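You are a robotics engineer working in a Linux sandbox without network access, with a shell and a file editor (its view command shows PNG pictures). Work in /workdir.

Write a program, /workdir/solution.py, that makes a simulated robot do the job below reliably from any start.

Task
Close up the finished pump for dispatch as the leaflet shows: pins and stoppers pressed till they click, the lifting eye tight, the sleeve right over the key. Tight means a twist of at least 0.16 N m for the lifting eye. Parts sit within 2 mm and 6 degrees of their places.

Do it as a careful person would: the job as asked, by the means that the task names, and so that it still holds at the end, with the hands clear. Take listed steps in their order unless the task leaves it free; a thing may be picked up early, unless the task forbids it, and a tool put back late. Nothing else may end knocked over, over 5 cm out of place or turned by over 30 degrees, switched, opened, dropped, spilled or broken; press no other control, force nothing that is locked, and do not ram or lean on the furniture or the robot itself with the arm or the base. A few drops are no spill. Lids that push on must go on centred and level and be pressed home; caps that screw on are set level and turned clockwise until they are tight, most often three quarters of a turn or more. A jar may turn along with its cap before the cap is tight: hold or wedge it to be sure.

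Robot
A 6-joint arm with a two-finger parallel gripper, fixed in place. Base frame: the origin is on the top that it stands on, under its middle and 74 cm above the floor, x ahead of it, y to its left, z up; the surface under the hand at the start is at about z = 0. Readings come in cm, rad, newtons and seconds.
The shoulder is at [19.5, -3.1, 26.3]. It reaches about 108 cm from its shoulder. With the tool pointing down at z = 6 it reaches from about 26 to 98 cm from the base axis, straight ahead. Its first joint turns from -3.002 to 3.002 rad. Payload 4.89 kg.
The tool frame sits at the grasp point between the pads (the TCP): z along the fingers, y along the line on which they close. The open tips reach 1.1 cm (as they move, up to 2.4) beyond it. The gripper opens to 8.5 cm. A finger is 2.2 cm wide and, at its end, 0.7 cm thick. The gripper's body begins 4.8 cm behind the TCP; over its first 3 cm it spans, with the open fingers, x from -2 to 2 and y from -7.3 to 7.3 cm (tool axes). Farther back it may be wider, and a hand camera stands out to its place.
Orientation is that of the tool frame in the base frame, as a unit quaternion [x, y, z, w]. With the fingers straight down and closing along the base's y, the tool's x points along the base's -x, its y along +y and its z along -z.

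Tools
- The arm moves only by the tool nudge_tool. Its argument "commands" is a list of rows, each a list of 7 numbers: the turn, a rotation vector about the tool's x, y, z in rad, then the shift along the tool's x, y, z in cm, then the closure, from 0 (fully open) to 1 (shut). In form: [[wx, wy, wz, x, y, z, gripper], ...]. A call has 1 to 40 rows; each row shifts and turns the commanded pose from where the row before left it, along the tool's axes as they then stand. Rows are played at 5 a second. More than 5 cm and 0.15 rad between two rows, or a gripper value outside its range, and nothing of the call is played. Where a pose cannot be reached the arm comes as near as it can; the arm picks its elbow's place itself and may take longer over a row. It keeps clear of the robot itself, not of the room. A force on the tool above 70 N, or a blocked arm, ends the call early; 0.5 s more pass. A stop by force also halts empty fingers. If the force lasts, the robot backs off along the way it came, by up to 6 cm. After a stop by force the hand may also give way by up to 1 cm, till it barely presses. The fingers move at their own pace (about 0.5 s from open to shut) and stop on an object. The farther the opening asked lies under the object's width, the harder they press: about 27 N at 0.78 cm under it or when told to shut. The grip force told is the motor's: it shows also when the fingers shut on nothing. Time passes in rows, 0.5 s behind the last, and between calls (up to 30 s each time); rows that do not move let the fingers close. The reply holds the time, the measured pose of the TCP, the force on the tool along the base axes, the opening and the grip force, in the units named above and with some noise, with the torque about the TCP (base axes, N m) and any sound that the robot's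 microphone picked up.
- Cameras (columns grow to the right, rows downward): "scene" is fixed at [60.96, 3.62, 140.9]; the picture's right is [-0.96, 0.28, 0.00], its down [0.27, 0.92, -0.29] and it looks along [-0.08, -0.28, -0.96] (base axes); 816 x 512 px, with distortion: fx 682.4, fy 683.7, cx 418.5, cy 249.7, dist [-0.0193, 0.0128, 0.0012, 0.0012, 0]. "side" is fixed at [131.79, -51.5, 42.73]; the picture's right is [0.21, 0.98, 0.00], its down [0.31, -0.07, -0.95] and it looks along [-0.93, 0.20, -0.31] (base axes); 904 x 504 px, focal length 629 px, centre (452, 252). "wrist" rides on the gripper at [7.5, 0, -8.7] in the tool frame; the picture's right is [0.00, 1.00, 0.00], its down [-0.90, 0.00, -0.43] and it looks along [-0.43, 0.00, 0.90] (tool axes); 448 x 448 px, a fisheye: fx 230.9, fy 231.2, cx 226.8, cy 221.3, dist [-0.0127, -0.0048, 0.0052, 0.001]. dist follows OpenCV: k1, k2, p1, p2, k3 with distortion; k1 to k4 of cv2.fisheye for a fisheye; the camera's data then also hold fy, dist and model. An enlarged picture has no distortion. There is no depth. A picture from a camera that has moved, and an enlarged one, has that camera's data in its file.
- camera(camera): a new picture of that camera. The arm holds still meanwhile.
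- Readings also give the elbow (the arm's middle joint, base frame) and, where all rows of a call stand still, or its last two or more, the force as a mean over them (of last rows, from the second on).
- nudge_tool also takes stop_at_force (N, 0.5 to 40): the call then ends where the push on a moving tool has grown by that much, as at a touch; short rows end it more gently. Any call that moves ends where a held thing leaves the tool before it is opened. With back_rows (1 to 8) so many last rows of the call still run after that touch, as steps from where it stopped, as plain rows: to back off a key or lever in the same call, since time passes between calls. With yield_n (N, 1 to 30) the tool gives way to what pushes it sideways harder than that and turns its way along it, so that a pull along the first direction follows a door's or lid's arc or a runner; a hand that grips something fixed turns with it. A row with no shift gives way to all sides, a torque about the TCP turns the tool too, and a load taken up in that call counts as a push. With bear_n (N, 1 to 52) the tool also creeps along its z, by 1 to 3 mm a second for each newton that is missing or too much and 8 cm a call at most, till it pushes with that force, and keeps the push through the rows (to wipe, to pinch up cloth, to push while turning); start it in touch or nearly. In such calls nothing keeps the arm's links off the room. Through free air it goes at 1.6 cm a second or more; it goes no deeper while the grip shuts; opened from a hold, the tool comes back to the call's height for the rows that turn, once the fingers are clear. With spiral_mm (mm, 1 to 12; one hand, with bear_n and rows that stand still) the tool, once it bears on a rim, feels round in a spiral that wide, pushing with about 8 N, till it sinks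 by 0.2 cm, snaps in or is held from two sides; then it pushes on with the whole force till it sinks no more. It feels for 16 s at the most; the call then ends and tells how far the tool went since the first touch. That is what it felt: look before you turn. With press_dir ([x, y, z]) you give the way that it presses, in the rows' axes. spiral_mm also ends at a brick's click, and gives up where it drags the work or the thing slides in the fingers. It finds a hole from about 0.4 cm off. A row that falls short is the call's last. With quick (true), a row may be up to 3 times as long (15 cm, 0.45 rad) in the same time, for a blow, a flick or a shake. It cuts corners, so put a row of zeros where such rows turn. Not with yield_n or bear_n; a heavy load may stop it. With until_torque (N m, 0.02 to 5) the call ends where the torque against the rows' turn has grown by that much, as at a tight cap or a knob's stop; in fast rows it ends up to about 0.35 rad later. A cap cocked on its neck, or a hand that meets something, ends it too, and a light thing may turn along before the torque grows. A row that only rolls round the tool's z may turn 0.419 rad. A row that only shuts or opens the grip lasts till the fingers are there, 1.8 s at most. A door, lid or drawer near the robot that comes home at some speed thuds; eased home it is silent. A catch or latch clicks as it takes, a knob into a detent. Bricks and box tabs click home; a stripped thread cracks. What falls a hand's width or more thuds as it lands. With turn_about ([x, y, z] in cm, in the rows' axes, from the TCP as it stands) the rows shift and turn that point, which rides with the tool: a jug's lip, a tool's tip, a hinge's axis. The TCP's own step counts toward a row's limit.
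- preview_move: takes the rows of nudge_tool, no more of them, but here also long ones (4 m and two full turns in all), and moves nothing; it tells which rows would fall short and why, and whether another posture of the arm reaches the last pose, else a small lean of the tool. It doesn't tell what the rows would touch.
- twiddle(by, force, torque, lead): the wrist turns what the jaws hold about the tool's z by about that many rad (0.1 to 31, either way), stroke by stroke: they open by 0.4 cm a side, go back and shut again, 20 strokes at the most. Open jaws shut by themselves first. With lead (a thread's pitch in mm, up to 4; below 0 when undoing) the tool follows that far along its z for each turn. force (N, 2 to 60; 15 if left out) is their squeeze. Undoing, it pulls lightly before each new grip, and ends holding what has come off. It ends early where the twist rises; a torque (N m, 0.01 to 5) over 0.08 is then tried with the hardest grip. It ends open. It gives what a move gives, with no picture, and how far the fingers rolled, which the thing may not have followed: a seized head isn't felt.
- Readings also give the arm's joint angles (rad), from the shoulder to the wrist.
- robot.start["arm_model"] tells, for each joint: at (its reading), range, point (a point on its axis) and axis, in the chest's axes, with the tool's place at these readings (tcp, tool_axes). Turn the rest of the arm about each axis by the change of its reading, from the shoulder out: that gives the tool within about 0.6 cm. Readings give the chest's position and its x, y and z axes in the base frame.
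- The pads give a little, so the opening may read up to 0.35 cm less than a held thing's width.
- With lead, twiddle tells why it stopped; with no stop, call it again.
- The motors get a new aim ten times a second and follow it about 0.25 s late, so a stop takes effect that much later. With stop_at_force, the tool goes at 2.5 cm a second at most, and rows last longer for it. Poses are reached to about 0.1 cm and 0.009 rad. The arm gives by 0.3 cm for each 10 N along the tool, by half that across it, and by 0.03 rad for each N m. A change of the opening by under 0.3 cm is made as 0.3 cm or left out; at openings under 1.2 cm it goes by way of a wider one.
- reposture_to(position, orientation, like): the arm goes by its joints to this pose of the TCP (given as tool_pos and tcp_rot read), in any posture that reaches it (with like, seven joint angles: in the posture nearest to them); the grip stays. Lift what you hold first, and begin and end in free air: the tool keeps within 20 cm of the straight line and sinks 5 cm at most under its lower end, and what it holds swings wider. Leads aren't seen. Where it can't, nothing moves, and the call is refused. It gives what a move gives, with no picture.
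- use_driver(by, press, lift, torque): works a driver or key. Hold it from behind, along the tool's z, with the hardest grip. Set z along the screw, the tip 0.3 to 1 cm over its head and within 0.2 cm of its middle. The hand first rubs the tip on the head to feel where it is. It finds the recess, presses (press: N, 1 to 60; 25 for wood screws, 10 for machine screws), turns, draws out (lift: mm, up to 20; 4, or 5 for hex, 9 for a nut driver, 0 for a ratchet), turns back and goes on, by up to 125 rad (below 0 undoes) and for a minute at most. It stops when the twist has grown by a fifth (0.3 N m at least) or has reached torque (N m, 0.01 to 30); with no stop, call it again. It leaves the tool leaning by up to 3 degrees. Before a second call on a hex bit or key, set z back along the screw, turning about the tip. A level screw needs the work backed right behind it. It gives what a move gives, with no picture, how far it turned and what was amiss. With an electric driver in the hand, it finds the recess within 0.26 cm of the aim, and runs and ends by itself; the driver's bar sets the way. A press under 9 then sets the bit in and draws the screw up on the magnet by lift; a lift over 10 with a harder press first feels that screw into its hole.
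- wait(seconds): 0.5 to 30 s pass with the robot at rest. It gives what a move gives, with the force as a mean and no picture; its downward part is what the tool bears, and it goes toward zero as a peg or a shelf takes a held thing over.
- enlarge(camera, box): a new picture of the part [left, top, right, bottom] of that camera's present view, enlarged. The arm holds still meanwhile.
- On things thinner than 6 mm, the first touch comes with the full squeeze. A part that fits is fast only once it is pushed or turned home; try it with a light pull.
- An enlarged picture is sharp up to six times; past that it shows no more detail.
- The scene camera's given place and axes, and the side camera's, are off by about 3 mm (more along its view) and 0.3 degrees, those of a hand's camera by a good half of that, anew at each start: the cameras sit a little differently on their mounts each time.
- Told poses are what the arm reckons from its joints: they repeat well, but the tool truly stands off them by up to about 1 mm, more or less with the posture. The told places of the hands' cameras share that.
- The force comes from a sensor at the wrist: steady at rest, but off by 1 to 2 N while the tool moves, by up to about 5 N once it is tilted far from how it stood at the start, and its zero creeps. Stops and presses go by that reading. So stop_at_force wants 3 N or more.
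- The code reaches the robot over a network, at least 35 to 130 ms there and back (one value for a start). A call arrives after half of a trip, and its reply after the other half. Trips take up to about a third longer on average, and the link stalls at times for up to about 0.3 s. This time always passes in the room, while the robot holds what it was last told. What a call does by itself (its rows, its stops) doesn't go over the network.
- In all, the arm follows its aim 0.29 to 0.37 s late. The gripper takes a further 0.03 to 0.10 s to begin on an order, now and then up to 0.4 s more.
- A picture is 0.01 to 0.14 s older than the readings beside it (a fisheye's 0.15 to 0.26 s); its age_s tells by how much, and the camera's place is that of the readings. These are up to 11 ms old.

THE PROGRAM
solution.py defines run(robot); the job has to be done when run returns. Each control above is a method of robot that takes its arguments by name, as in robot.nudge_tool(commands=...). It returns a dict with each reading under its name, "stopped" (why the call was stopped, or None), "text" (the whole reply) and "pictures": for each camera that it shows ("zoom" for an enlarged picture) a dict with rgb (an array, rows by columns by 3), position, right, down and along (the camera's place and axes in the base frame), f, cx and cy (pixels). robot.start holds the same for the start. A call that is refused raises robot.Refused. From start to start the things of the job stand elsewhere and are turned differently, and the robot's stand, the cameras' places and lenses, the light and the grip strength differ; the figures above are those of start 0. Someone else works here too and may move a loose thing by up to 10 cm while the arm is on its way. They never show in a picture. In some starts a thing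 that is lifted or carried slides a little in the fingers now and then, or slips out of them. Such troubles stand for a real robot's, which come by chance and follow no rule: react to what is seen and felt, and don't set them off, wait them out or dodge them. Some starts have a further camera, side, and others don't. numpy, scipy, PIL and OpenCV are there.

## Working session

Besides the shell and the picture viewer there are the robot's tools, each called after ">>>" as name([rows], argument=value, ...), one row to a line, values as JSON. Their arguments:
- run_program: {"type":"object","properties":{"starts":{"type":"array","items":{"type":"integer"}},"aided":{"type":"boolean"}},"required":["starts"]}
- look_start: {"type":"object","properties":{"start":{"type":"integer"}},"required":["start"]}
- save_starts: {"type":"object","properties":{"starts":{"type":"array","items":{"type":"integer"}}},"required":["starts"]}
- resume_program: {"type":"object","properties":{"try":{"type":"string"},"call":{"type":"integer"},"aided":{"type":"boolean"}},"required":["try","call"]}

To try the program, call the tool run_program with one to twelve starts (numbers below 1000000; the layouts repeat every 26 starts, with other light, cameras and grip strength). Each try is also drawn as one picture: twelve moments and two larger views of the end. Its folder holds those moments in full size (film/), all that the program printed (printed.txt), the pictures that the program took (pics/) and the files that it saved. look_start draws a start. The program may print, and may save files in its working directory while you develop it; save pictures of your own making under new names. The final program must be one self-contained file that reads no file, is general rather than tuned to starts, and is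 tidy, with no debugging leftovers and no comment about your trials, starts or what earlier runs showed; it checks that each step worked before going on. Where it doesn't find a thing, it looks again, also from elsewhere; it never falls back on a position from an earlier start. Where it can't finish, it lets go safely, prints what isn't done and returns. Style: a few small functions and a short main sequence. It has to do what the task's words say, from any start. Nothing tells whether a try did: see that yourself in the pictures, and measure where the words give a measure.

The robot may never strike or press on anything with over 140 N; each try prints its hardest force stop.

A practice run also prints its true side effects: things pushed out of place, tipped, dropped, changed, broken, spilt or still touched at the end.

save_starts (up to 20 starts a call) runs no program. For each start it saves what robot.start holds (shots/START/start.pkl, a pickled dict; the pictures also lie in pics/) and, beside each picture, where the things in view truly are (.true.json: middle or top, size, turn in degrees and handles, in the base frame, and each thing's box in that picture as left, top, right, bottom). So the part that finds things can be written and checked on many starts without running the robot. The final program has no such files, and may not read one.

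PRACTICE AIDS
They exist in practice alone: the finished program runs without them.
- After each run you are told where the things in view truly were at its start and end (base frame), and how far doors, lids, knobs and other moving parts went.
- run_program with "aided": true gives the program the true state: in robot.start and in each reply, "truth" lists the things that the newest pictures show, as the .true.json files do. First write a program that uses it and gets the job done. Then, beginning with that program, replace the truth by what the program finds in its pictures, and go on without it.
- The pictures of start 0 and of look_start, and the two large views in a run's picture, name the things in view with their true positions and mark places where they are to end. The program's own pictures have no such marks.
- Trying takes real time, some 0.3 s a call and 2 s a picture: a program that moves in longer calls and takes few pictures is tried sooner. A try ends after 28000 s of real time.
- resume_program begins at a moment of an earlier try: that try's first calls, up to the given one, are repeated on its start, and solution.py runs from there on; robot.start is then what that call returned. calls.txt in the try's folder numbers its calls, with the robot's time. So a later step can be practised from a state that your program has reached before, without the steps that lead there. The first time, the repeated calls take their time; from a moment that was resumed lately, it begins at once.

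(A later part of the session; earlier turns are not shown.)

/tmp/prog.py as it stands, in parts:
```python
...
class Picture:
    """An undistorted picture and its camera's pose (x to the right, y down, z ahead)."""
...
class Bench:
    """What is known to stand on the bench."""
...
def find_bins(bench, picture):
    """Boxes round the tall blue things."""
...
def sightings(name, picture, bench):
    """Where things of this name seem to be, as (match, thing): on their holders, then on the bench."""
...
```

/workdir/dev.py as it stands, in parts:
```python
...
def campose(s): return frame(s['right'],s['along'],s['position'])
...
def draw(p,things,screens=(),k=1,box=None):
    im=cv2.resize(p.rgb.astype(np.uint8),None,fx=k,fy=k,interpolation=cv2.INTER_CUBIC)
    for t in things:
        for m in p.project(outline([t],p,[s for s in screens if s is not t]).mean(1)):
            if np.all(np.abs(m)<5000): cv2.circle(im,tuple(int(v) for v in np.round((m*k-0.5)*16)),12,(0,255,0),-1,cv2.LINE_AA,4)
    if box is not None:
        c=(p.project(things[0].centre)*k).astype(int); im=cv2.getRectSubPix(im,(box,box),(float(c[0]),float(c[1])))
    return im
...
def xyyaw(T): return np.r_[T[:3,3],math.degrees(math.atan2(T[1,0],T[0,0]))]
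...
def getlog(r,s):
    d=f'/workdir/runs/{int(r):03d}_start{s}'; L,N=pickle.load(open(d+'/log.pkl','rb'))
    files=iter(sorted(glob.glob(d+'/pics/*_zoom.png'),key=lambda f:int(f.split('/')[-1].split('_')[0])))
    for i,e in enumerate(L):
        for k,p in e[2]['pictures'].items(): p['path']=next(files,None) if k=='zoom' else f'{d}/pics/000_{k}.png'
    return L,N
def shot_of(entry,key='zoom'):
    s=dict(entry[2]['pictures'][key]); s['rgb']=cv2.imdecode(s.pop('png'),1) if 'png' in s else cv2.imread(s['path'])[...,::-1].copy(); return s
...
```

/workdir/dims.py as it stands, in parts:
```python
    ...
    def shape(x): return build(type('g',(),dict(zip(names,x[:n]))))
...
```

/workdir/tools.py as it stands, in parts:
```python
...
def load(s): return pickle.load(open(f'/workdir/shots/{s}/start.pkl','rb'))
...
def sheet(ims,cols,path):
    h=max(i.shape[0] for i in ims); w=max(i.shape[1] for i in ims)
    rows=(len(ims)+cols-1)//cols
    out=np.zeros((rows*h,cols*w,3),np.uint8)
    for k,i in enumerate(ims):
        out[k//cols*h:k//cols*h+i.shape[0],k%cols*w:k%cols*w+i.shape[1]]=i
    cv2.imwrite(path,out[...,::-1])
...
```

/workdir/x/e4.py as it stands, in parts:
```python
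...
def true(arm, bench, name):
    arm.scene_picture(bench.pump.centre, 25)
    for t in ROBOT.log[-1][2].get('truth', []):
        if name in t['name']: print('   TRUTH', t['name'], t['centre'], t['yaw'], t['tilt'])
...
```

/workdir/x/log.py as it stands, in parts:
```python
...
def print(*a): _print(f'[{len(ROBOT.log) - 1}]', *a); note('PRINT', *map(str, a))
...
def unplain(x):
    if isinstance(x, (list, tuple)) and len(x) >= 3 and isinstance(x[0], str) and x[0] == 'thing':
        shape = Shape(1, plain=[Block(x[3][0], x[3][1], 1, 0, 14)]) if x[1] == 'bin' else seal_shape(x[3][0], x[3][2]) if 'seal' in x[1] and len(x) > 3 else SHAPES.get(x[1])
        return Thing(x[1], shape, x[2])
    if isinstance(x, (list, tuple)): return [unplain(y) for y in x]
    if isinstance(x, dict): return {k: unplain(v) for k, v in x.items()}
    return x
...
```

View /workdir/v/a.png

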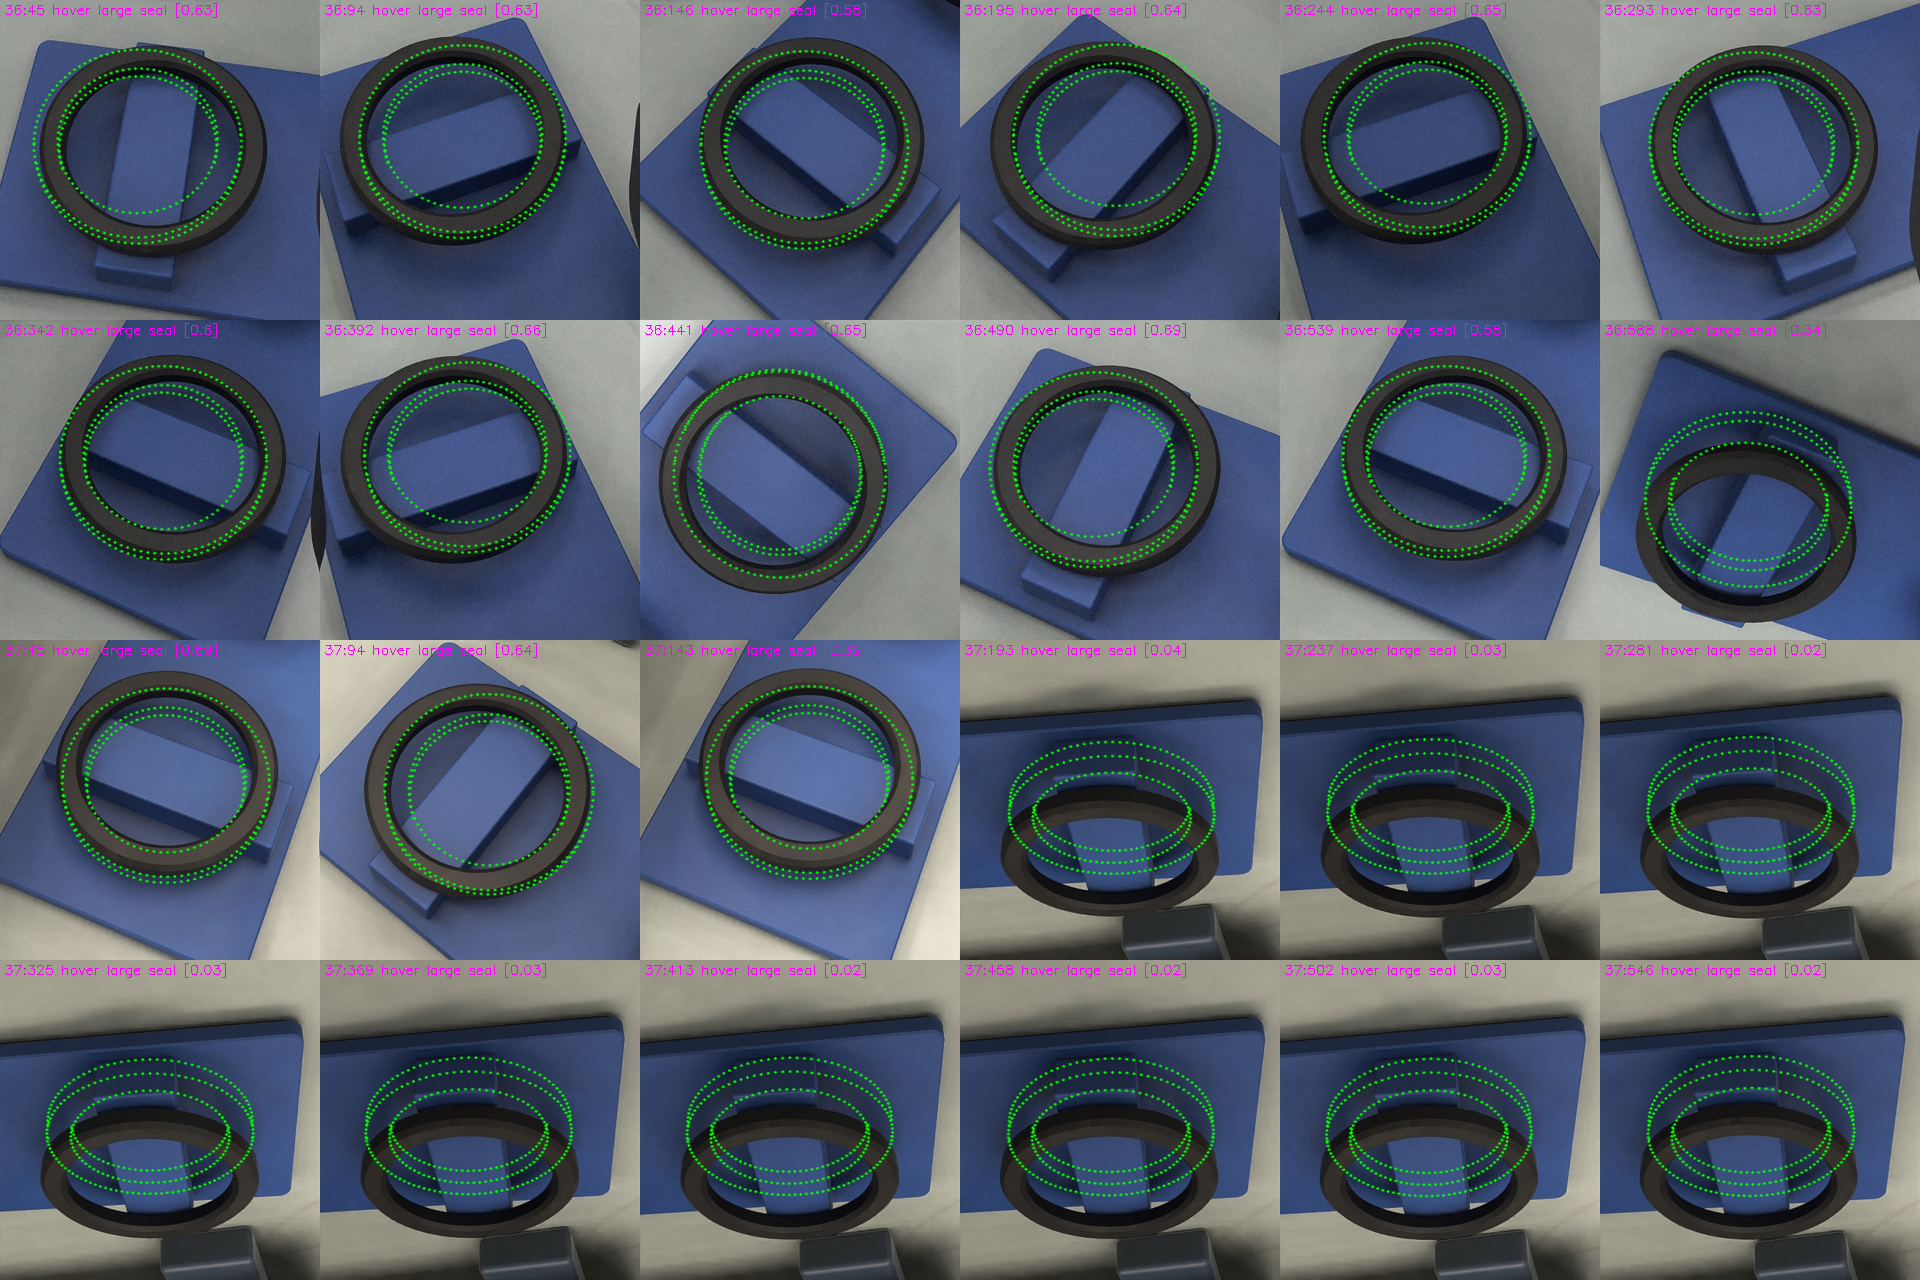

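```bash
cd /workdir; export OPENBLAS_NUM_THREADS=1; for f in runs/02[4-8]_*/notes.txt; do echo $f $(grep -E "confirm (rest|rack)" $f | head -3 | awk '{print $3,$4}'); done; cat > t27.py <<'EOF'
from vw import *
ims=[]
for r,s in [(28,36),(28,37)]:
  L,N=getlog(r,s); N=unplain(N)
  i,a,k=[n for n in N if 'mount' in n[2]][0]; E=k['scene']; b=Bench(k['pump']); b.fixed=[[n for n in N if n[1][0]=='leaflet'][0][2]['thing']]
  j=[j for j in range(i+1,len(L)) if L[j][0]=='enlarge'][0]
  sh=shot_of(L[j]); p=Picture(sh,E@campose(sh))
  B=list(sightings('rest',p,b))[1]; B.sort(key=lambda x:-x[0])
  for sc,t in B[:6]: print(s,'%.2f'%sc,xyyaw(t.pose).round(1))
  bins=list(find_bins(b,p))
  ims.append(draw(p,[t for _,t in B[:4]],k=1.2))
  for t in bins: print('bin',t.centre,t.shape.blocks[0].half_x,t.shape.blocks[0].half_y)
sheet(ims,2,'v/a.png')
EOF
python t27.py
```

```text
runs/024_start0/notes.txt rest 0.59 rack 0.84 rest 0.59
runs/024_start12/notes.txt rest 0.61 rack 0.9
runs/024_start3/notes.txt rest 0.63 rack 0.93 rest 0.87
runs/025_start27/notes.txt rest 0.55 rack 0.94 rest 0.87
runs/025_start28/notes.txt rest 0.59 rack 0.86 rest 0.82
runs/025_start30/notes.txt rest 0.66 rack 0.94 rest 0.93
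runs/025_start31/notes.txt rest 0.63 rack 0.87 rest 0.88
runs/025_start32/notes.txt rest 0.65 rack 0.95 rest 0.89
runs/025_start33/notes.txt rest 0.63 rack 0.9 rest 0.87
runs/026_start30/notes.txt rest 0.66 rack 0.94 rest 0.7
runs/027_start27/notes.txt rest 0.56 rack 0.94 rest 0.56
runs/027_start31/notes.txt rest 0.63 rack 0.88 rest 0.63
runs/028_start34/notes.txt rest 0.62 rack 0.92 rest 0.9
runs/028_start35/notes.txt rest 0.65 rack 0.9 rest 0.2
runs/028_start36/notes.txt rest 0.76 rack 0.93 rest 0.76
runs/028_start37/notes.txt rest 0.5 rack 0.94 rest 0.6
runs/028_start38/notes.txt rest 0.64 rack 0.85 rest 0.89
runs/028_start39/notes.txt rest 0.66 rack 0.91 rest 0.88
36 0.81 [  94.8   32.    -0.  -179.3]
36 0.56 [ 51.9 -12.3  -0.    5.4]
36 0.41 [ 84.2 -10.3  -0.  179.9]
36 0.41 [ 20.3  38.   -0.  -84.5]
36 0.38 [  83.3  -10.5    0.  -174.9]
36 0.38 [ 20.4  37.9   0.  -85.6]
bin [ 4.485 43.99   6.976] 21.5 15.5
37 0.64 [-15.6 -44.3  -0.  -40.8]
37 0.64 [-15.6 -44.3  -0.  -41.4]
37 0.54 [ 44.5 -42.   -0.  127.1]
37 0.40 [  34.4 -102.1    0.  -120.8]
37 0.39 [ 22.6 -22.1   0.  135. ]
37 0.28 [ 42.1 -38.7  -0.  -52.9]
bin [ 44.828 -42.11    7.008] 8.5 4.5
bin [ 22.915 -23.717   7.002] 7.0 4.0
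bin [  41.97  -116.355    7.015] 22.0 14.0
```

View /workdir/v/a.png

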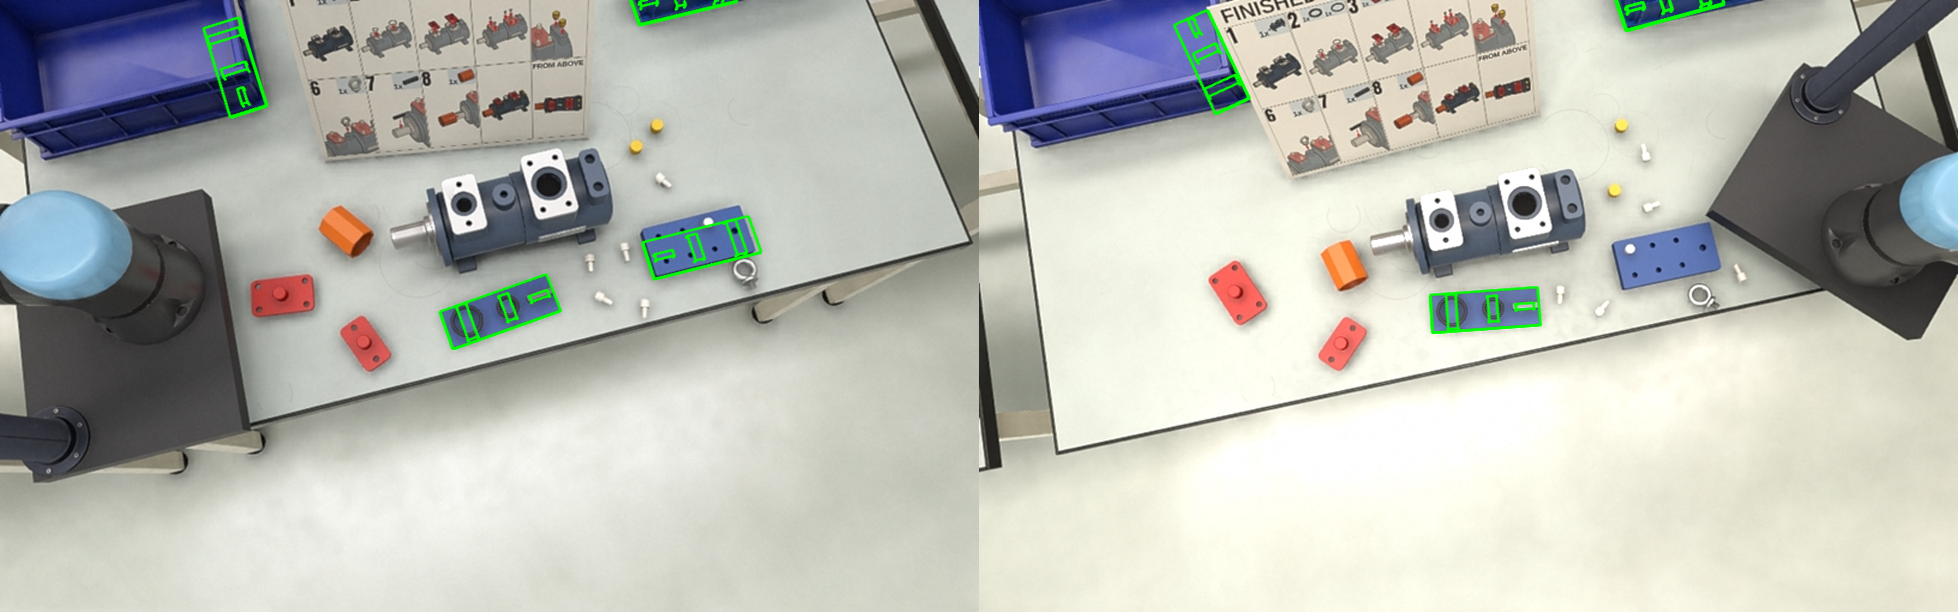

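```bash
cd /workdir; f(){ awk -v a=$2 -v b=$3 '{n=substr($1,2)+0} /^\[/{on=(n>=a&&n<=b)} on' runs/028_start$1/notes.txt | grep -v confirm | uniq | cut -c1-190; echo; }; f 34 205 262; f 35 255 320;  f 35 545 590; f 38 265 295
```

```text
[210] press 0.03 [-0.2  0.1  1.8] True True 0.0
[215] examine pin 0.82 0.79 [0.82 0.82 0.39 0.25] [ 0.03 -0.09  0.12] [-0.   -0.01  0.01]
[215] examine pin 0.82 0.86 [0.82 0.82 0.39 0.25] [ 0.03 -0.09  0.12] [-0.   -0.01  0.01]
[215] STATE 8 pin 73
[215] PLAN pin 2.25 True [ 67.15 -46.89   0.7 ] width 1.4 tilts [15. 75.]
[219] hover pin 0.64 [ 0.1  -0.03 -0.  ]  0.64
[223] gripped 0.6 0.1 1.4 [0.01 0.04 0.02] True
[225] PRINT pin: the fingers missed the pin
[229] examine pin 0.03 -0.1 [ 0.01 -0.03  0.03  0.02] [ 0.03 -0.72  0.62] [-0.03 -0.01 -0.02]
[229] examine pin 0.03 0.17 [ 0.01 -0.03  0.03  0.02] [ 0.03 -0.72  0.62] [-0.03 -0.01 -0.02]
[240] leads pin [ 69.38 -47.65   0.  ] 10 [[ 66.33 -56.94   0.7 ]
 [ 66.78 -34.39   2.88]
 [ 67.21 -32.84   0.7 ]]
[244] rank 21
[244] free 0.64 [ 66.36 -56.92   0.66] plain [0.64 0.64]
[244] locate pin 0.64 [ 66.36 -56.91   0.68] [ 0.98 -0.2   0.  ]
[244] SURVEY 0 lacks [] 84
[244] PLAN pin 2.24 True [ 66.36 -56.91   0.68] width 1.4 tilts [15. 75.]
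[247] hover pin 0.64 [0.01 0.   0.  ]  0.64
[251] gripped 1.36 23.1 1.4 [-0.06 -0.02 -0.01] True
[254] hand pin 0.81 [-0.22  0.04 -0.01] [0.   0.01 0.01] slid 0.76 [-0.02  0.04 -0.34] [ 0.   -0.    0.01] 23.3
[254] pump [0.03 0.01 0.07]
[257] in [ 0.02 -0.01  0.44] 0.55 [-0.9 -0.5  6.1] False False 23.8

[255] examine pin 0.84 0.89 [0.84 0.44 0.37 0.26] [ 0.02  0.02 -0.01] [-0.01  0.01  0.  ]
[255] examine pin 0.84 0.79 [0.84 0.44 0.37 0.26] [ 0.02  0.02 -0.01] [-0.01  0.01  0.  ]
[255] STATE 9 pin 91
[255] PLAN pin 9.46 True [ 66.99 -25.43   0.7 ] width 1.4 tilts [38. 52.]
[258] hover pin 0.3 [-0.07 -0.11 -0.  ] MOVED 0.48
[258] PLAN pin 3.66 True [ 66.97 -24.06   0.7 ] width 1.4 tilts [30. 60.]
[261] hover pin 0.47 [ 0.17 -0.1  -0.  ]  0.47
[265] gripped 1.0 18.9 1.4 [ 0.04 -0.06 -0.15] True
[268] hand pin -0.16 [-0.06  0.18 -0.01] [-0.01 -0.    0.01] SLID 0.29 [0.19 0.19 0.44] [-0.01  0.02  0.02] 17.7
[268] pump [-0.02  0.01 -0.01]
[271] in [ 0.05 -0.02  0.3 ] 0.39 [1.8 2.  8.5] False False 14.5
[273] HEARD heard: thud
[278] press -1.16 [-0.5 -0.4  1.1] False False 0.0
[279] press -1.25 [-0.5 -1.7  8.4] False False 0.0
[284] examine pin 0.13 0.32 [ 0.05  0.01  0.13 -0.04] [-0.21  0.72  1.34] [-0.02  0.01 -0.01]
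[284] examine pin 0.13 -0.05 [ 0.05  0.01  0.13 -0.04] [-0.21  0.72  1.34] [-0.02  0.01 -0.01]
[284] PRINT pin: the pin does not sit right
[288] examine pin 0.08 0.14 [0.08 0.03 0.05 0.04] [0.23 0.09 0.06] [-0.02  0.03 -0.  ]
[288] examine pin 0.08 0.01 [0.08 0.03 0.05 0.04] [0.23 0.09 0.06] [-0.02  0.03 -0.  ]
[298] leads pin [55.26 -6.54 13.66] 100 [[ 53.1  -13.76  10.42]
 [ 54.27  -6.27  14.27]
 [ 49.05  -9.53   8.4 ]]
[302] rank 26
[302] free 0.24 [ 52.16 -14.53  10.95] plain [-0.01 -0.  ]
[302] locate pin 0.14 [ 52.16 -14.53  10.95] [ 0.08 -0.99 -0.06]
[306] rank 39
[306] free 0.39 [54.44 -6.18 13.4 ] plain [0. 0.]
[306] locate pin 0.29 [54.44 -6.18 13.4 ] [-0.87  0.19 -0.46]
[310] rank 14
[310] free 0.24 [48.22 -8.66  8.45] plain [0.05 0.03]
[310] locate pin 0.14 [48.22 -8.66  8.45] [-0.53 -0.55  0.65]

[549] stroke [60.89 -9.41 18.26] 0.89 [ 0.5 -0.7  1.6] [ 0.1   0.08 -0.27] stopped in row 12: the torque grew by the amount a
[555] examine eye 0.59 0.54 [ 0.59  0.27  0.13 -0.01] [0.   0.   0.01] [-0.   -0.    1.82]
[555] examine eye 0.59 0.64 [ 0.59  0.27  0.13 -0.01] [0.   0.   0.01] [-0.   -0.    1.82]
[555] STATE 13 key 196
[555] PRINT key: no key is to be had
[559] examine key 0.23 0.12 [0.23 0.15] [ 0.11 -0.02 -0.49] [ 0.02  0.   -0.  ]
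[559] examine key 0.23 0.33 [0.23 0.15] [ 0.11 -0.02 -0.49] [ 0.02  0.   -0.  ]
[566] leads key [63.82 -7.69 11.22] 42 [[63.23 -6.82 10.93]
 [59.31  2.87  0.45]
 [61.43 -9.67 11.88]]
[570] rank 16
[570] free 0.4 [63.83 -6.87 13.01] plain [0.   0.14 0.   0.15]
[570] locate key 0.3 [63.83 -6.87 13.01] [0.87 0.01 0.49]
[574] rank 0
[574] free 0.91 [59.34  2.8   0.48] plain [0.91 0.91 0.76 0.76]
[574] locate key 0.91 [59.34  2.8   0.46] [0. 0. 1.]
[574] SURVEY 0 lacks [] 230
[574] PLAN key 0.33 True [59.34  2.8   0.46] width 1 tilts [0. 0.]
[577] hover key 0.89 [-0.03  0.03 -0.  ]  0.89
[581] gripped 1.0 23.6 1 [-0.11  0.01  0.01] True
[584] hand key 0.5 [-0.11  0.08  0.  ] [-0.    0.   -0.01] slid 0.72 [-0.29  0.08 -0.02] [-0.   -0.45 -0.03] 23.3
[584] pump [-0.02  0.   -0.  ]
[586] in [-0.04 -0.02  0.02] 0.01 [ 0.6 -0.3  2.4] True False 24.0
[587] in [-0.07  0.    0.01] 0.01 [-1.18  0.43  9.3 ] False False 23.3

[267] in [-0.04  0.    1.4 ] 0.74 [-0.8  0.6  1.7] True False 27.2
[268] SPIRAL  [0.0, 0.0, 1.0]]
stopped in row 3: it sank and bears again, or is held from two sides; the commanded pose is now the measured one
[268] in [-0.07  0.01  0.59] 0.74 [-1.69  1.32  8.2 ] True False 27.7
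[275] press -0.03 [1.  0.  2.2] True True 0.0
[280] examine pin 0.87 0.9 [0.87 0.44 0.39 0.37] [-0.03 -0.02 -0.01] [-0. -0. -0.]
[280] examine pin 0.87 0.83 [0.87 0.44 0.39 0.37] [-0.03 -0.02 -0.01] [-0. -0. -0.]
[280] STATE 9 pin 97
[280] PRINT pin: no pin is to be had
[284] examine pin 0.02 0.19 [-0.    0.02 -0.05 -0.08] [0.21 0.66 0.4 ] [ 0.   -0.01 -0.01]
[284] examine pin 0.02 -0.15 [-0.    0.02 -0.05 -0.08] [0.21 0.66 0.4 ] [ 0.   -0.01 -0.01]
[293] SURVEY 0 lacks [] 100
[293] PRINT pin: no pin is to be had
```

```bash
cd /workdir; f(){ awk -v a=$2 -v b=$3 '{n=substr($1,2)+0} /^\[/{on=(n>=a&&n<=b)} on' runs/028_start$1/notes.txt | grep -v confirm | uniq | cut -c1-190; echo; }; f 39 240 330; f 39 405 500; cat > nt.sh <<'EOF'
#!/bin/bash
# nt.sh RUN START FROM TO : notes between two calls
awk -v a=$3 -v b=$4 '{n=substr($1,2)+0} /^\[/{on=(n>=a&&n<=b)} on' /workdir/runs/$(printf %03d $1)_start$2/notes.txt | grep -v confirm | uniq | cut -c1-${5:-170}
EOF
chmod +x nt.sh
```

```text
[245] press 0.04 [ 0.7 -0.4  1.4] True True 0.0
[250] examine pin 0.81 0.8 [0.81 0.8  0.52 0.34] [-0.01  0.06  0.13] [0.02 0.02 0.  ]
[250] examine pin 0.81 0.83 [0.81 0.8  0.52 0.34] [-0.01  0.06  0.13] [0.02 0.02 0.  ]
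[250] STATE 9 pin 80
[250] PRINT pin: no pin is to be had
[254] examine pin 0.01 0.09 [-0.01  0.01 -0.03 -0.06] [-0.1   0.71  0.33] [ 0.02 -0.   -0.  ]
[254] examine pin 0.01 -0.07 [-0.01  0.01 -0.03 -0.06] [-0.1   0.71  0.33] [ 0.02 -0.   -0.  ]
[263] SURVEY 0 lacks [] 84
[263] PLAN pin 14.27 False [ 78.15 -37.69   0.7 ] width 2.85 tilts [60. 60.]
[267] hover pin 0.7 [ 0.18 -0.03  0.  ]  0.55
[270] gripped 3.79 0.1 2.85 [ 0.14  0.01 -0.4 ] False
[272] PRINT pin: the fingers missed the pin
[276] examine pin 0.03 0.13 [-0.02  0.03  0.01 -0.09] [0.17 0.71 0.64] [-0.01  0.    0.  ]
[276] examine pin 0.03 -0.08 [-0.02  0.03  0.01 -0.09] [0.17 0.71 0.64] [-0.01  0.    0.  ]
[286] leads pin [ 75.52 -41.82   2.19] 15 [[ 77.83 -32.93   8.27]
 [ 75.94 -30.71   7.39]
 [ 75.09 -31.57   5.65]]
[290] rank 12
[290] free 0.27 [ 78.34 -33.74   6.99] plain [0. 0.]
[290] locate pin 0.17 [ 78.34 -33.74   6.99] [-0.19 -0.61  0.77]
[294] rank 26
[294] free 0.42 [ 76.55 -31.57   5.74] plain [0. 0.]
[294] locate pin 0.32 [ 76.55 -31.57   5.74] [ 0.69 -0.72  0.03]
[298] rank 22
[298] free 0.29 [ 76.19 -31.71   6.55] plain [-0.08 -0.01]
[298] locate pin 0.19 [ 76.19 -31.71   6.55] [ 0.65 -0.74  0.15]
[319] SURVEY 21 lacks [] 122
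[319] PLAN pin 5.77 False [ 81.11 -70.06   0.7 ] width 2.85 tilts [38.  8.]
[323] hover pin 0.61 [ 0.12 -0.2  -0.  ]  0.11
[327] gripped 2.81 26.0 2.85 [-0.05  0.01 -0.04] True

[410] press 0.01 [0.6 0.  1.5] True True 0.0
[415] examine stopper 0.88 0.89 [0.88 0.88 0.47] [-0.03  0.01  0.02] [ 0.01 -0.    0.  ]
[415] examine stopper 0.88 0.87 [0.88 0.88 0.47] [-0.03  0.01  0.02] [ 0.01 -0.    0.  ]
[415] STATE 12 eye 142
[415] PLAN eye 5.77 False [ 75.54 -65.78   0.95] width 5.3 tilts [15. 15.]
[418] hover eye 0.69 [ 0.14 -0.23  0.  ]  0.69
[422] gripped 4.73 4.4 5.3 [-0.    0.06 -0.19] True
[424] PRINT eye: the fingers missed the eye
[428] examine eye 0.1 0.08 [ 0.1   0.   -0.12 -0.09] [-0.05 -0.31 -0.09] [-0.02 -0.03  2.84]
[428] examine eye 0.1 0.12 [ 0.1   0.   -0.12 -0.09] [-0.05 -0.31 -0.09] [-0.02 -0.03  2.84]
[435] leads eye [ 74.63 -64.9    0.  ] 1 [[ 68.21 -65.32   3.58]]
[439] rank 10
[439] free 0.27 [ 67.71 -64.65   2.48] plain [0.09 0.09]
[439] locate eye 0.17 [ 67.71 -64.65   2.48] [-0.42  0.16  0.89]
[444] SURVEY 5 lacks [] 164
[444] PLAN eye 7.46 False [ 75.29 -65.84   0.95] width 5.3 tilts [38. 38.]
[448] hover eye 0.45 [ 0.25 -0.26 -0.  ] MOVED 0.64
[448] PLAN eye 7.53 False [ 75.83 -66.26   0.95] width 3.8 tilts [30. 30.]
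[451] hover eye 0.62 [ 0.01  0.07 -0.  ]  0.62
[455] gripped 3.55 19.1 3.8 [0.04 0.1  0.  ] True
[463] leads eye [ 71.08 -50.62   0.95] 2 [[ 70.95 -50.61   0.95]
 [ 78.46 -38.73   2.06]]
[467] rank 35
[467] free 0.64 [ 71.04 -50.56   0.86] plain [0.58 0.59]
[467] locate eye 0.59 [ 71.05 -50.55   0.9 ] [ 0.84  0.51 -0.21]
[467] PLAN eye 2.67 True [ 71.05 -50.55   0.9 ] width 3.8 tilts [38. 64.]
[470] hover eye 0.61 [ 0.01  0.03 -0.  ]  0.61
[474] gripped 3.77 26.5 3.8 [-0.01  0.05  0.03] True
[477] hand eye 0.49 [-0.06 -0.07  0.  ] [ 0.   -0.    0.01] slid 0.52 [-0.15 -0.07  0.07] [0.   0.01 0.02] 26.0
[477] pump [0.   0.   0.03]
[480] in [-0.02  0.01  0.95] 0.8 [ 2.1  1.8 -0.2] True False 25.6
[486] examine eye 0.61 0.56 [0.15 0.22 0.61 0.19] [-0.02  0.01  0.91] [ 0.01 -0.    1.98]
[486] examine eye 0.61 0.67 [0.15 0.22 0.61 0.19] [-0.02  0.01  0.91] [ 0.01 -0.    1.98]
[492] stroke [ 50.5  -35.56  18.73] 0.89 [3.5 0.6 3.1] [0.02 0.08 0.06] 
[497] stroke [ 50.48 -35.6   18.64] 0.89 [3.3 0.8 2.7] [-0.05  0.02  0.05] 
```

```bash
cd /workdir; export OPENBLAS_NUM_THREADS=1; grep -E "confirm (pin|key|eye)" runs/028_start35/notes.txt | head -9; grep -E "confirm (pin|key|eye)" runs/028_start39/notes.txt | head -10; A=$(grep -E "confirm pin" runs/028_start35/notes.txt | head -7 | sed 's/^\[\([0-9]*\)\].*/\1/' | tr '\n' ','); B=$(grep -E "confirm pin" runs/028_start39/notes.txt | head -7 | sed 's/^\[\([0-9]*\)\].*/\1/' | tr '\n' ','); python vw.py 28 35 "${A}258,261" 9 220; cp v/a.png v/b.png;  python vw.py 28 39 "${B}267,418" 9 220; python - <<'EOF'
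import cv2,numpy as np
a,b=cv2.imread('/workdir/v/b.png'),cv2.imread('/workdir/v/a.png'); w=max(a.shape[1],b.shape[1]); P=lambda x:np.pad(x,((0,0),(0,w-x.shape[1]),(0,0))); cv2.imwrite('/workdir/v/a.png',np.vstack([P(a),P(b)]))
EOF
```

```text
[24] confirm pin 0.42 [ 66.97 -25.61   0.7 ]
[27] confirm key 0.95 [ 66.   -24.27   1.85]
[30] confirm eye 0.66 [ 99.84 -19.31   0.95]
[31] confirm pin 0.96 [ 86.62 -21.48   1.9 ]
[32] confirm pin 0.95 [ 86.63 -17.48   1.9 ]
[33] confirm pin 0.94 [ 90.43 -17.49   1.9 ]
[34] confirm pin 0.75 [ 74.53 -24.66   0.7 ]
[37] confirm pin 0.6 [83.03 -3.22  0.7 ]
[38] confirm pin 0.09 [74.98 11.67  0.7 ]
[24] confirm pin 0.35 [ 40.3  -50.51   0.7 ]
[27] confirm key 0.92 [ 41.69 -48.16   1.85]
[29] confirm eye 0.69 [ 75.54 -65.77   0.95]
[30] confirm pin 0.95 [ 58.28 -62.66   1.9 ]
[31] confirm pin 0.95 [ 58.12 -57.19   1.9 ]
[32] confirm pin 0.71 [ 65.87 -55.99   0.7 ]
[33] confirm pin 0.68 [ 73.61 -57.71   0.7 ]
[34] confirm pin 0.68 [ 55.91 -67.85   0.7 ]
[35] confirm pin 0.68 [ 55.91 -67.84   0.7 ]
[39] confirm pin -0.39 [ 33.77 -22.4    0.7 ]
```

View /workdir/v/a.png

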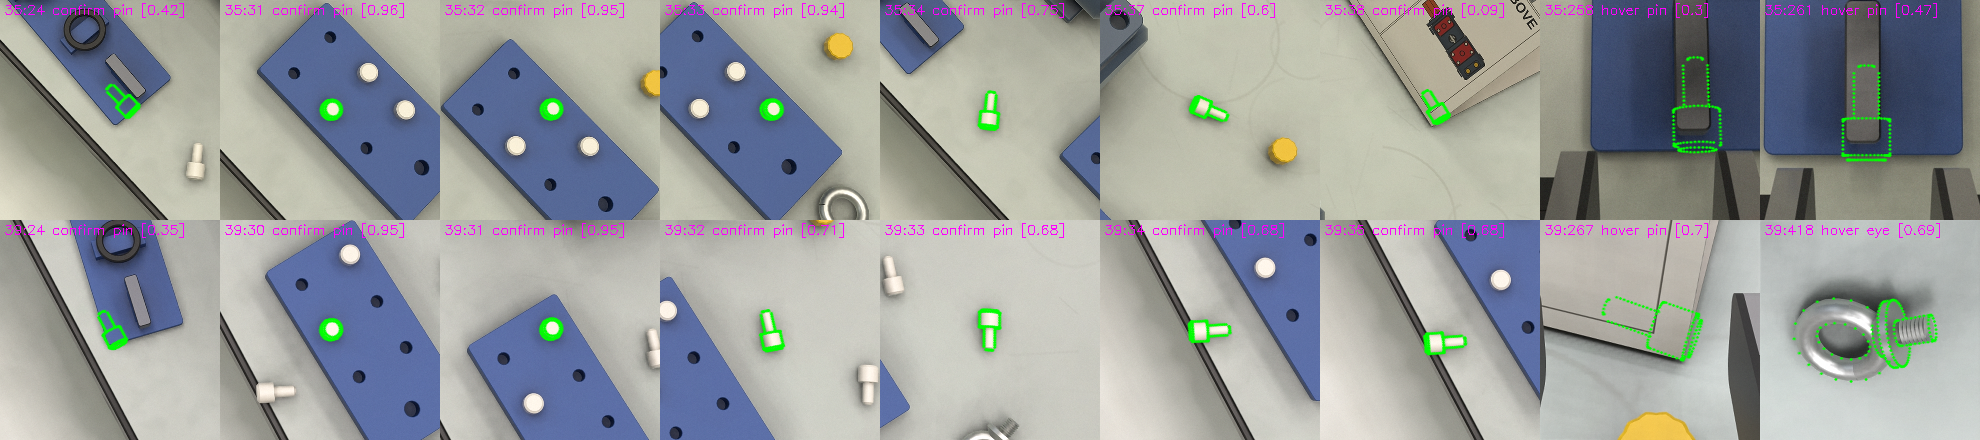

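```bash
cd /workdir; export OPENBLAS_NUM_THREADS=1; cat > t28.py <<'EOF'
from vw import *
import collections,os
NAMES={'large seal':'large port seal','small seal':'small port seal','large cover':'large port cover','small cover':'small port cover','key':'shaft key','sleeve':'shaft sleeve','pin':'push pin','stopper':'dust stopper','eye':'lifting eye','rest':'seal rest','rack':'pin stand'}
def true_things(s):
    T={}
    for f in glob.glob(f'/workdir/shots/{s%26}/pics/*.true.json'):
        J=json.load(open(f)); J=J if isinstance(J,list) else J.get('things',J)
        for t in J: T[(t['name'],tuple(t['centre']))]=t
    return list(T.values())
if __name__=='__main__':
  R=collections.defaultdict(list)
  for d in sorted(glob.glob('/workdir/runs/0*_start*')):
    r,s=int(d.split('/')[-1][:3]),int(d.split('start')[-1])
    if r<int(sys.argv[1]): continue
    try: L,N=getlog(r,s)
    except Exception: continue
    T=true_things(s); end=[i for i,a,k in N if a[0]=='SURVEY'][0]
    for i,a,k in N:
        if a[0]=='confirm' and i<=end:
            D=[norm(np.array(t['centre'])[:2]-a[3][:2]) for t in T if t['name']==NAMES[a[1]]]
            ok=min(D,default=9)<0.8
            R[a[1],ok,a[3][2]>1.6 and a[1] in('pin','eye')].append((round(float(a[2]),2),s))
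    print(r,s,'survey calls',[a[1] for i,a,k in N if a[0]=='SURVEY'][0],end=' | ')
  print()
  for k in sorted(R):
    v=sorted(R[k]); print(k,len(v),v[:8] if k[1] else v[::-1][:8])
EOF
python t28.py 24
```

```text
24 0 survey calls 27 | 24 12 survey calls 25 | 24 3 survey calls 28 | 25 27 survey calls 24 | 25 28 survey calls 121 | 25 30 survey calls 27 | 25 31 survey calls 24 | 25 32 survey calls 26 | 25 33 survey calls 27 | 26 30 survey calls 27 | 27 27 survey calls 25 | 27 31 survey calls 24 | 28 34 survey calls 26 | 28 35 survey calls 24 | 28 36 survey calls 27 | 28 37 survey calls 27 | 28 38 survey calls 42 | 28 39 survey calls 31 | 
('eye', np.False_, np.False_) 16 [(0.55, 30), (0.51, 32), (0.48, 30), (0.47, 31), (0.45, 31), (0.4, 33), (0.3, 28), (0.29, 28)]
('eye', np.True_, np.False_) 9 [(0.54, 3), (0.63, 0), (0.65, 37), (0.66, 34), (0.66, 35), (0.68, 27), (0.68, 27), (0.69, 39)]
('eye', np.True_, True) 3 [(0.66, 12), (0.71, 38), (0.78, 33)]
('key', np.False_, False) 2 [(0.57, 36), (0.13, 37)]
('key', np.True_, False) 17 [(0.7, 12), (0.74, 0), (0.76, 3), (0.91, 28), (0.92, 37), (0.92, 39), (0.94, 27), (0.94, 27)]
('large cover', np.True_, np.False_) 18 [(0.95, 31), (0.96, 35), (0.97, 31), (0.97, 39), (0.98, 0), (0.98, 3), (0.98, 27), (0.98, 27)]
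('large seal', np.True_, False) 18 [(0.93, 32), (0.94, 3), (0.94, 35), (0.94, 39), (0.95, 0), (0.95, 30), (0.95, 31), (0.95, 31)]
('pin', np.False_, np.False_) 35 [(0.69, 39), (0.49, 38), (0.44, 28), (0.42, 35), (0.42, 35), (0.41, 30), (0.4, 32), (0.37, 0)]
('pin', np.False_, True) 30 [(0.19, 36), (0.18, 33), (0.17, 3), (0.16, 38), (0.16, 37), (0.15, 39), (0.15, 37), (0.15, 37)]
('pin', np.True_, np.False_) 75 [(0.2, 3), (0.27, 0), (0.32, 38), (0.32, 38), (0.47, 30), (0.48, 38), (0.5, 37), (0.54, 3)]
('pin', np.True_, True) 37 [(0.86, 28), (0.87, 28), (0.88, 28), (0.88, 37), (0.9, 33), (0.9, 33), (0.92, 28), (0.93, 0)]
('rack', False, np.False_) 18 [(0.95, 32), (0.94, 37), (0.94, 30), (0.94, 30), (0.94, 27), (0.94, 27), (0.93, 36), (0.93, 3)]
('rest', False, np.False_) 15 [(0.76, 36), (0.66, 39), (0.66, 30), (0.66, 30), (0.65, 35), (0.65, 32), (0.64, 38), (0.63, 31)]
('rest', np.True_, np.False_) 3 [(0.62, 34), (0.63, 3), (0.63, 33)]
('sleeve', np.True_, False) 18 [(0.84, 30), (0.89, 12), (0.89, 30), (0.9, 31), (0.91, 0), (0.91, 31), (0.92, 27), (0.92, 27)]
('small cover', np.True_, np.False_) 18 [(0.95, 28), (0.96, 35), (0.96, 39), (0.97, 0), (0.97, 32), (0.97, 33), (0.98, 3), (0.98, 12)]
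('small seal', np.True_, False) 18 [(0.94, 0), (0.94, 32), (0.95, 3), (0.95, 12), (0.95, 30), (0.95, 35), (0.95, 38), (0.95, 39)]
('stopper', np.True_, np.False_) 36 [(0.9, 0), (0.9, 31), (0.9, 31), (0.9, 33), (0.9, 36), (0.9, 38), (0.9, 38), (0.91, 0)]
```

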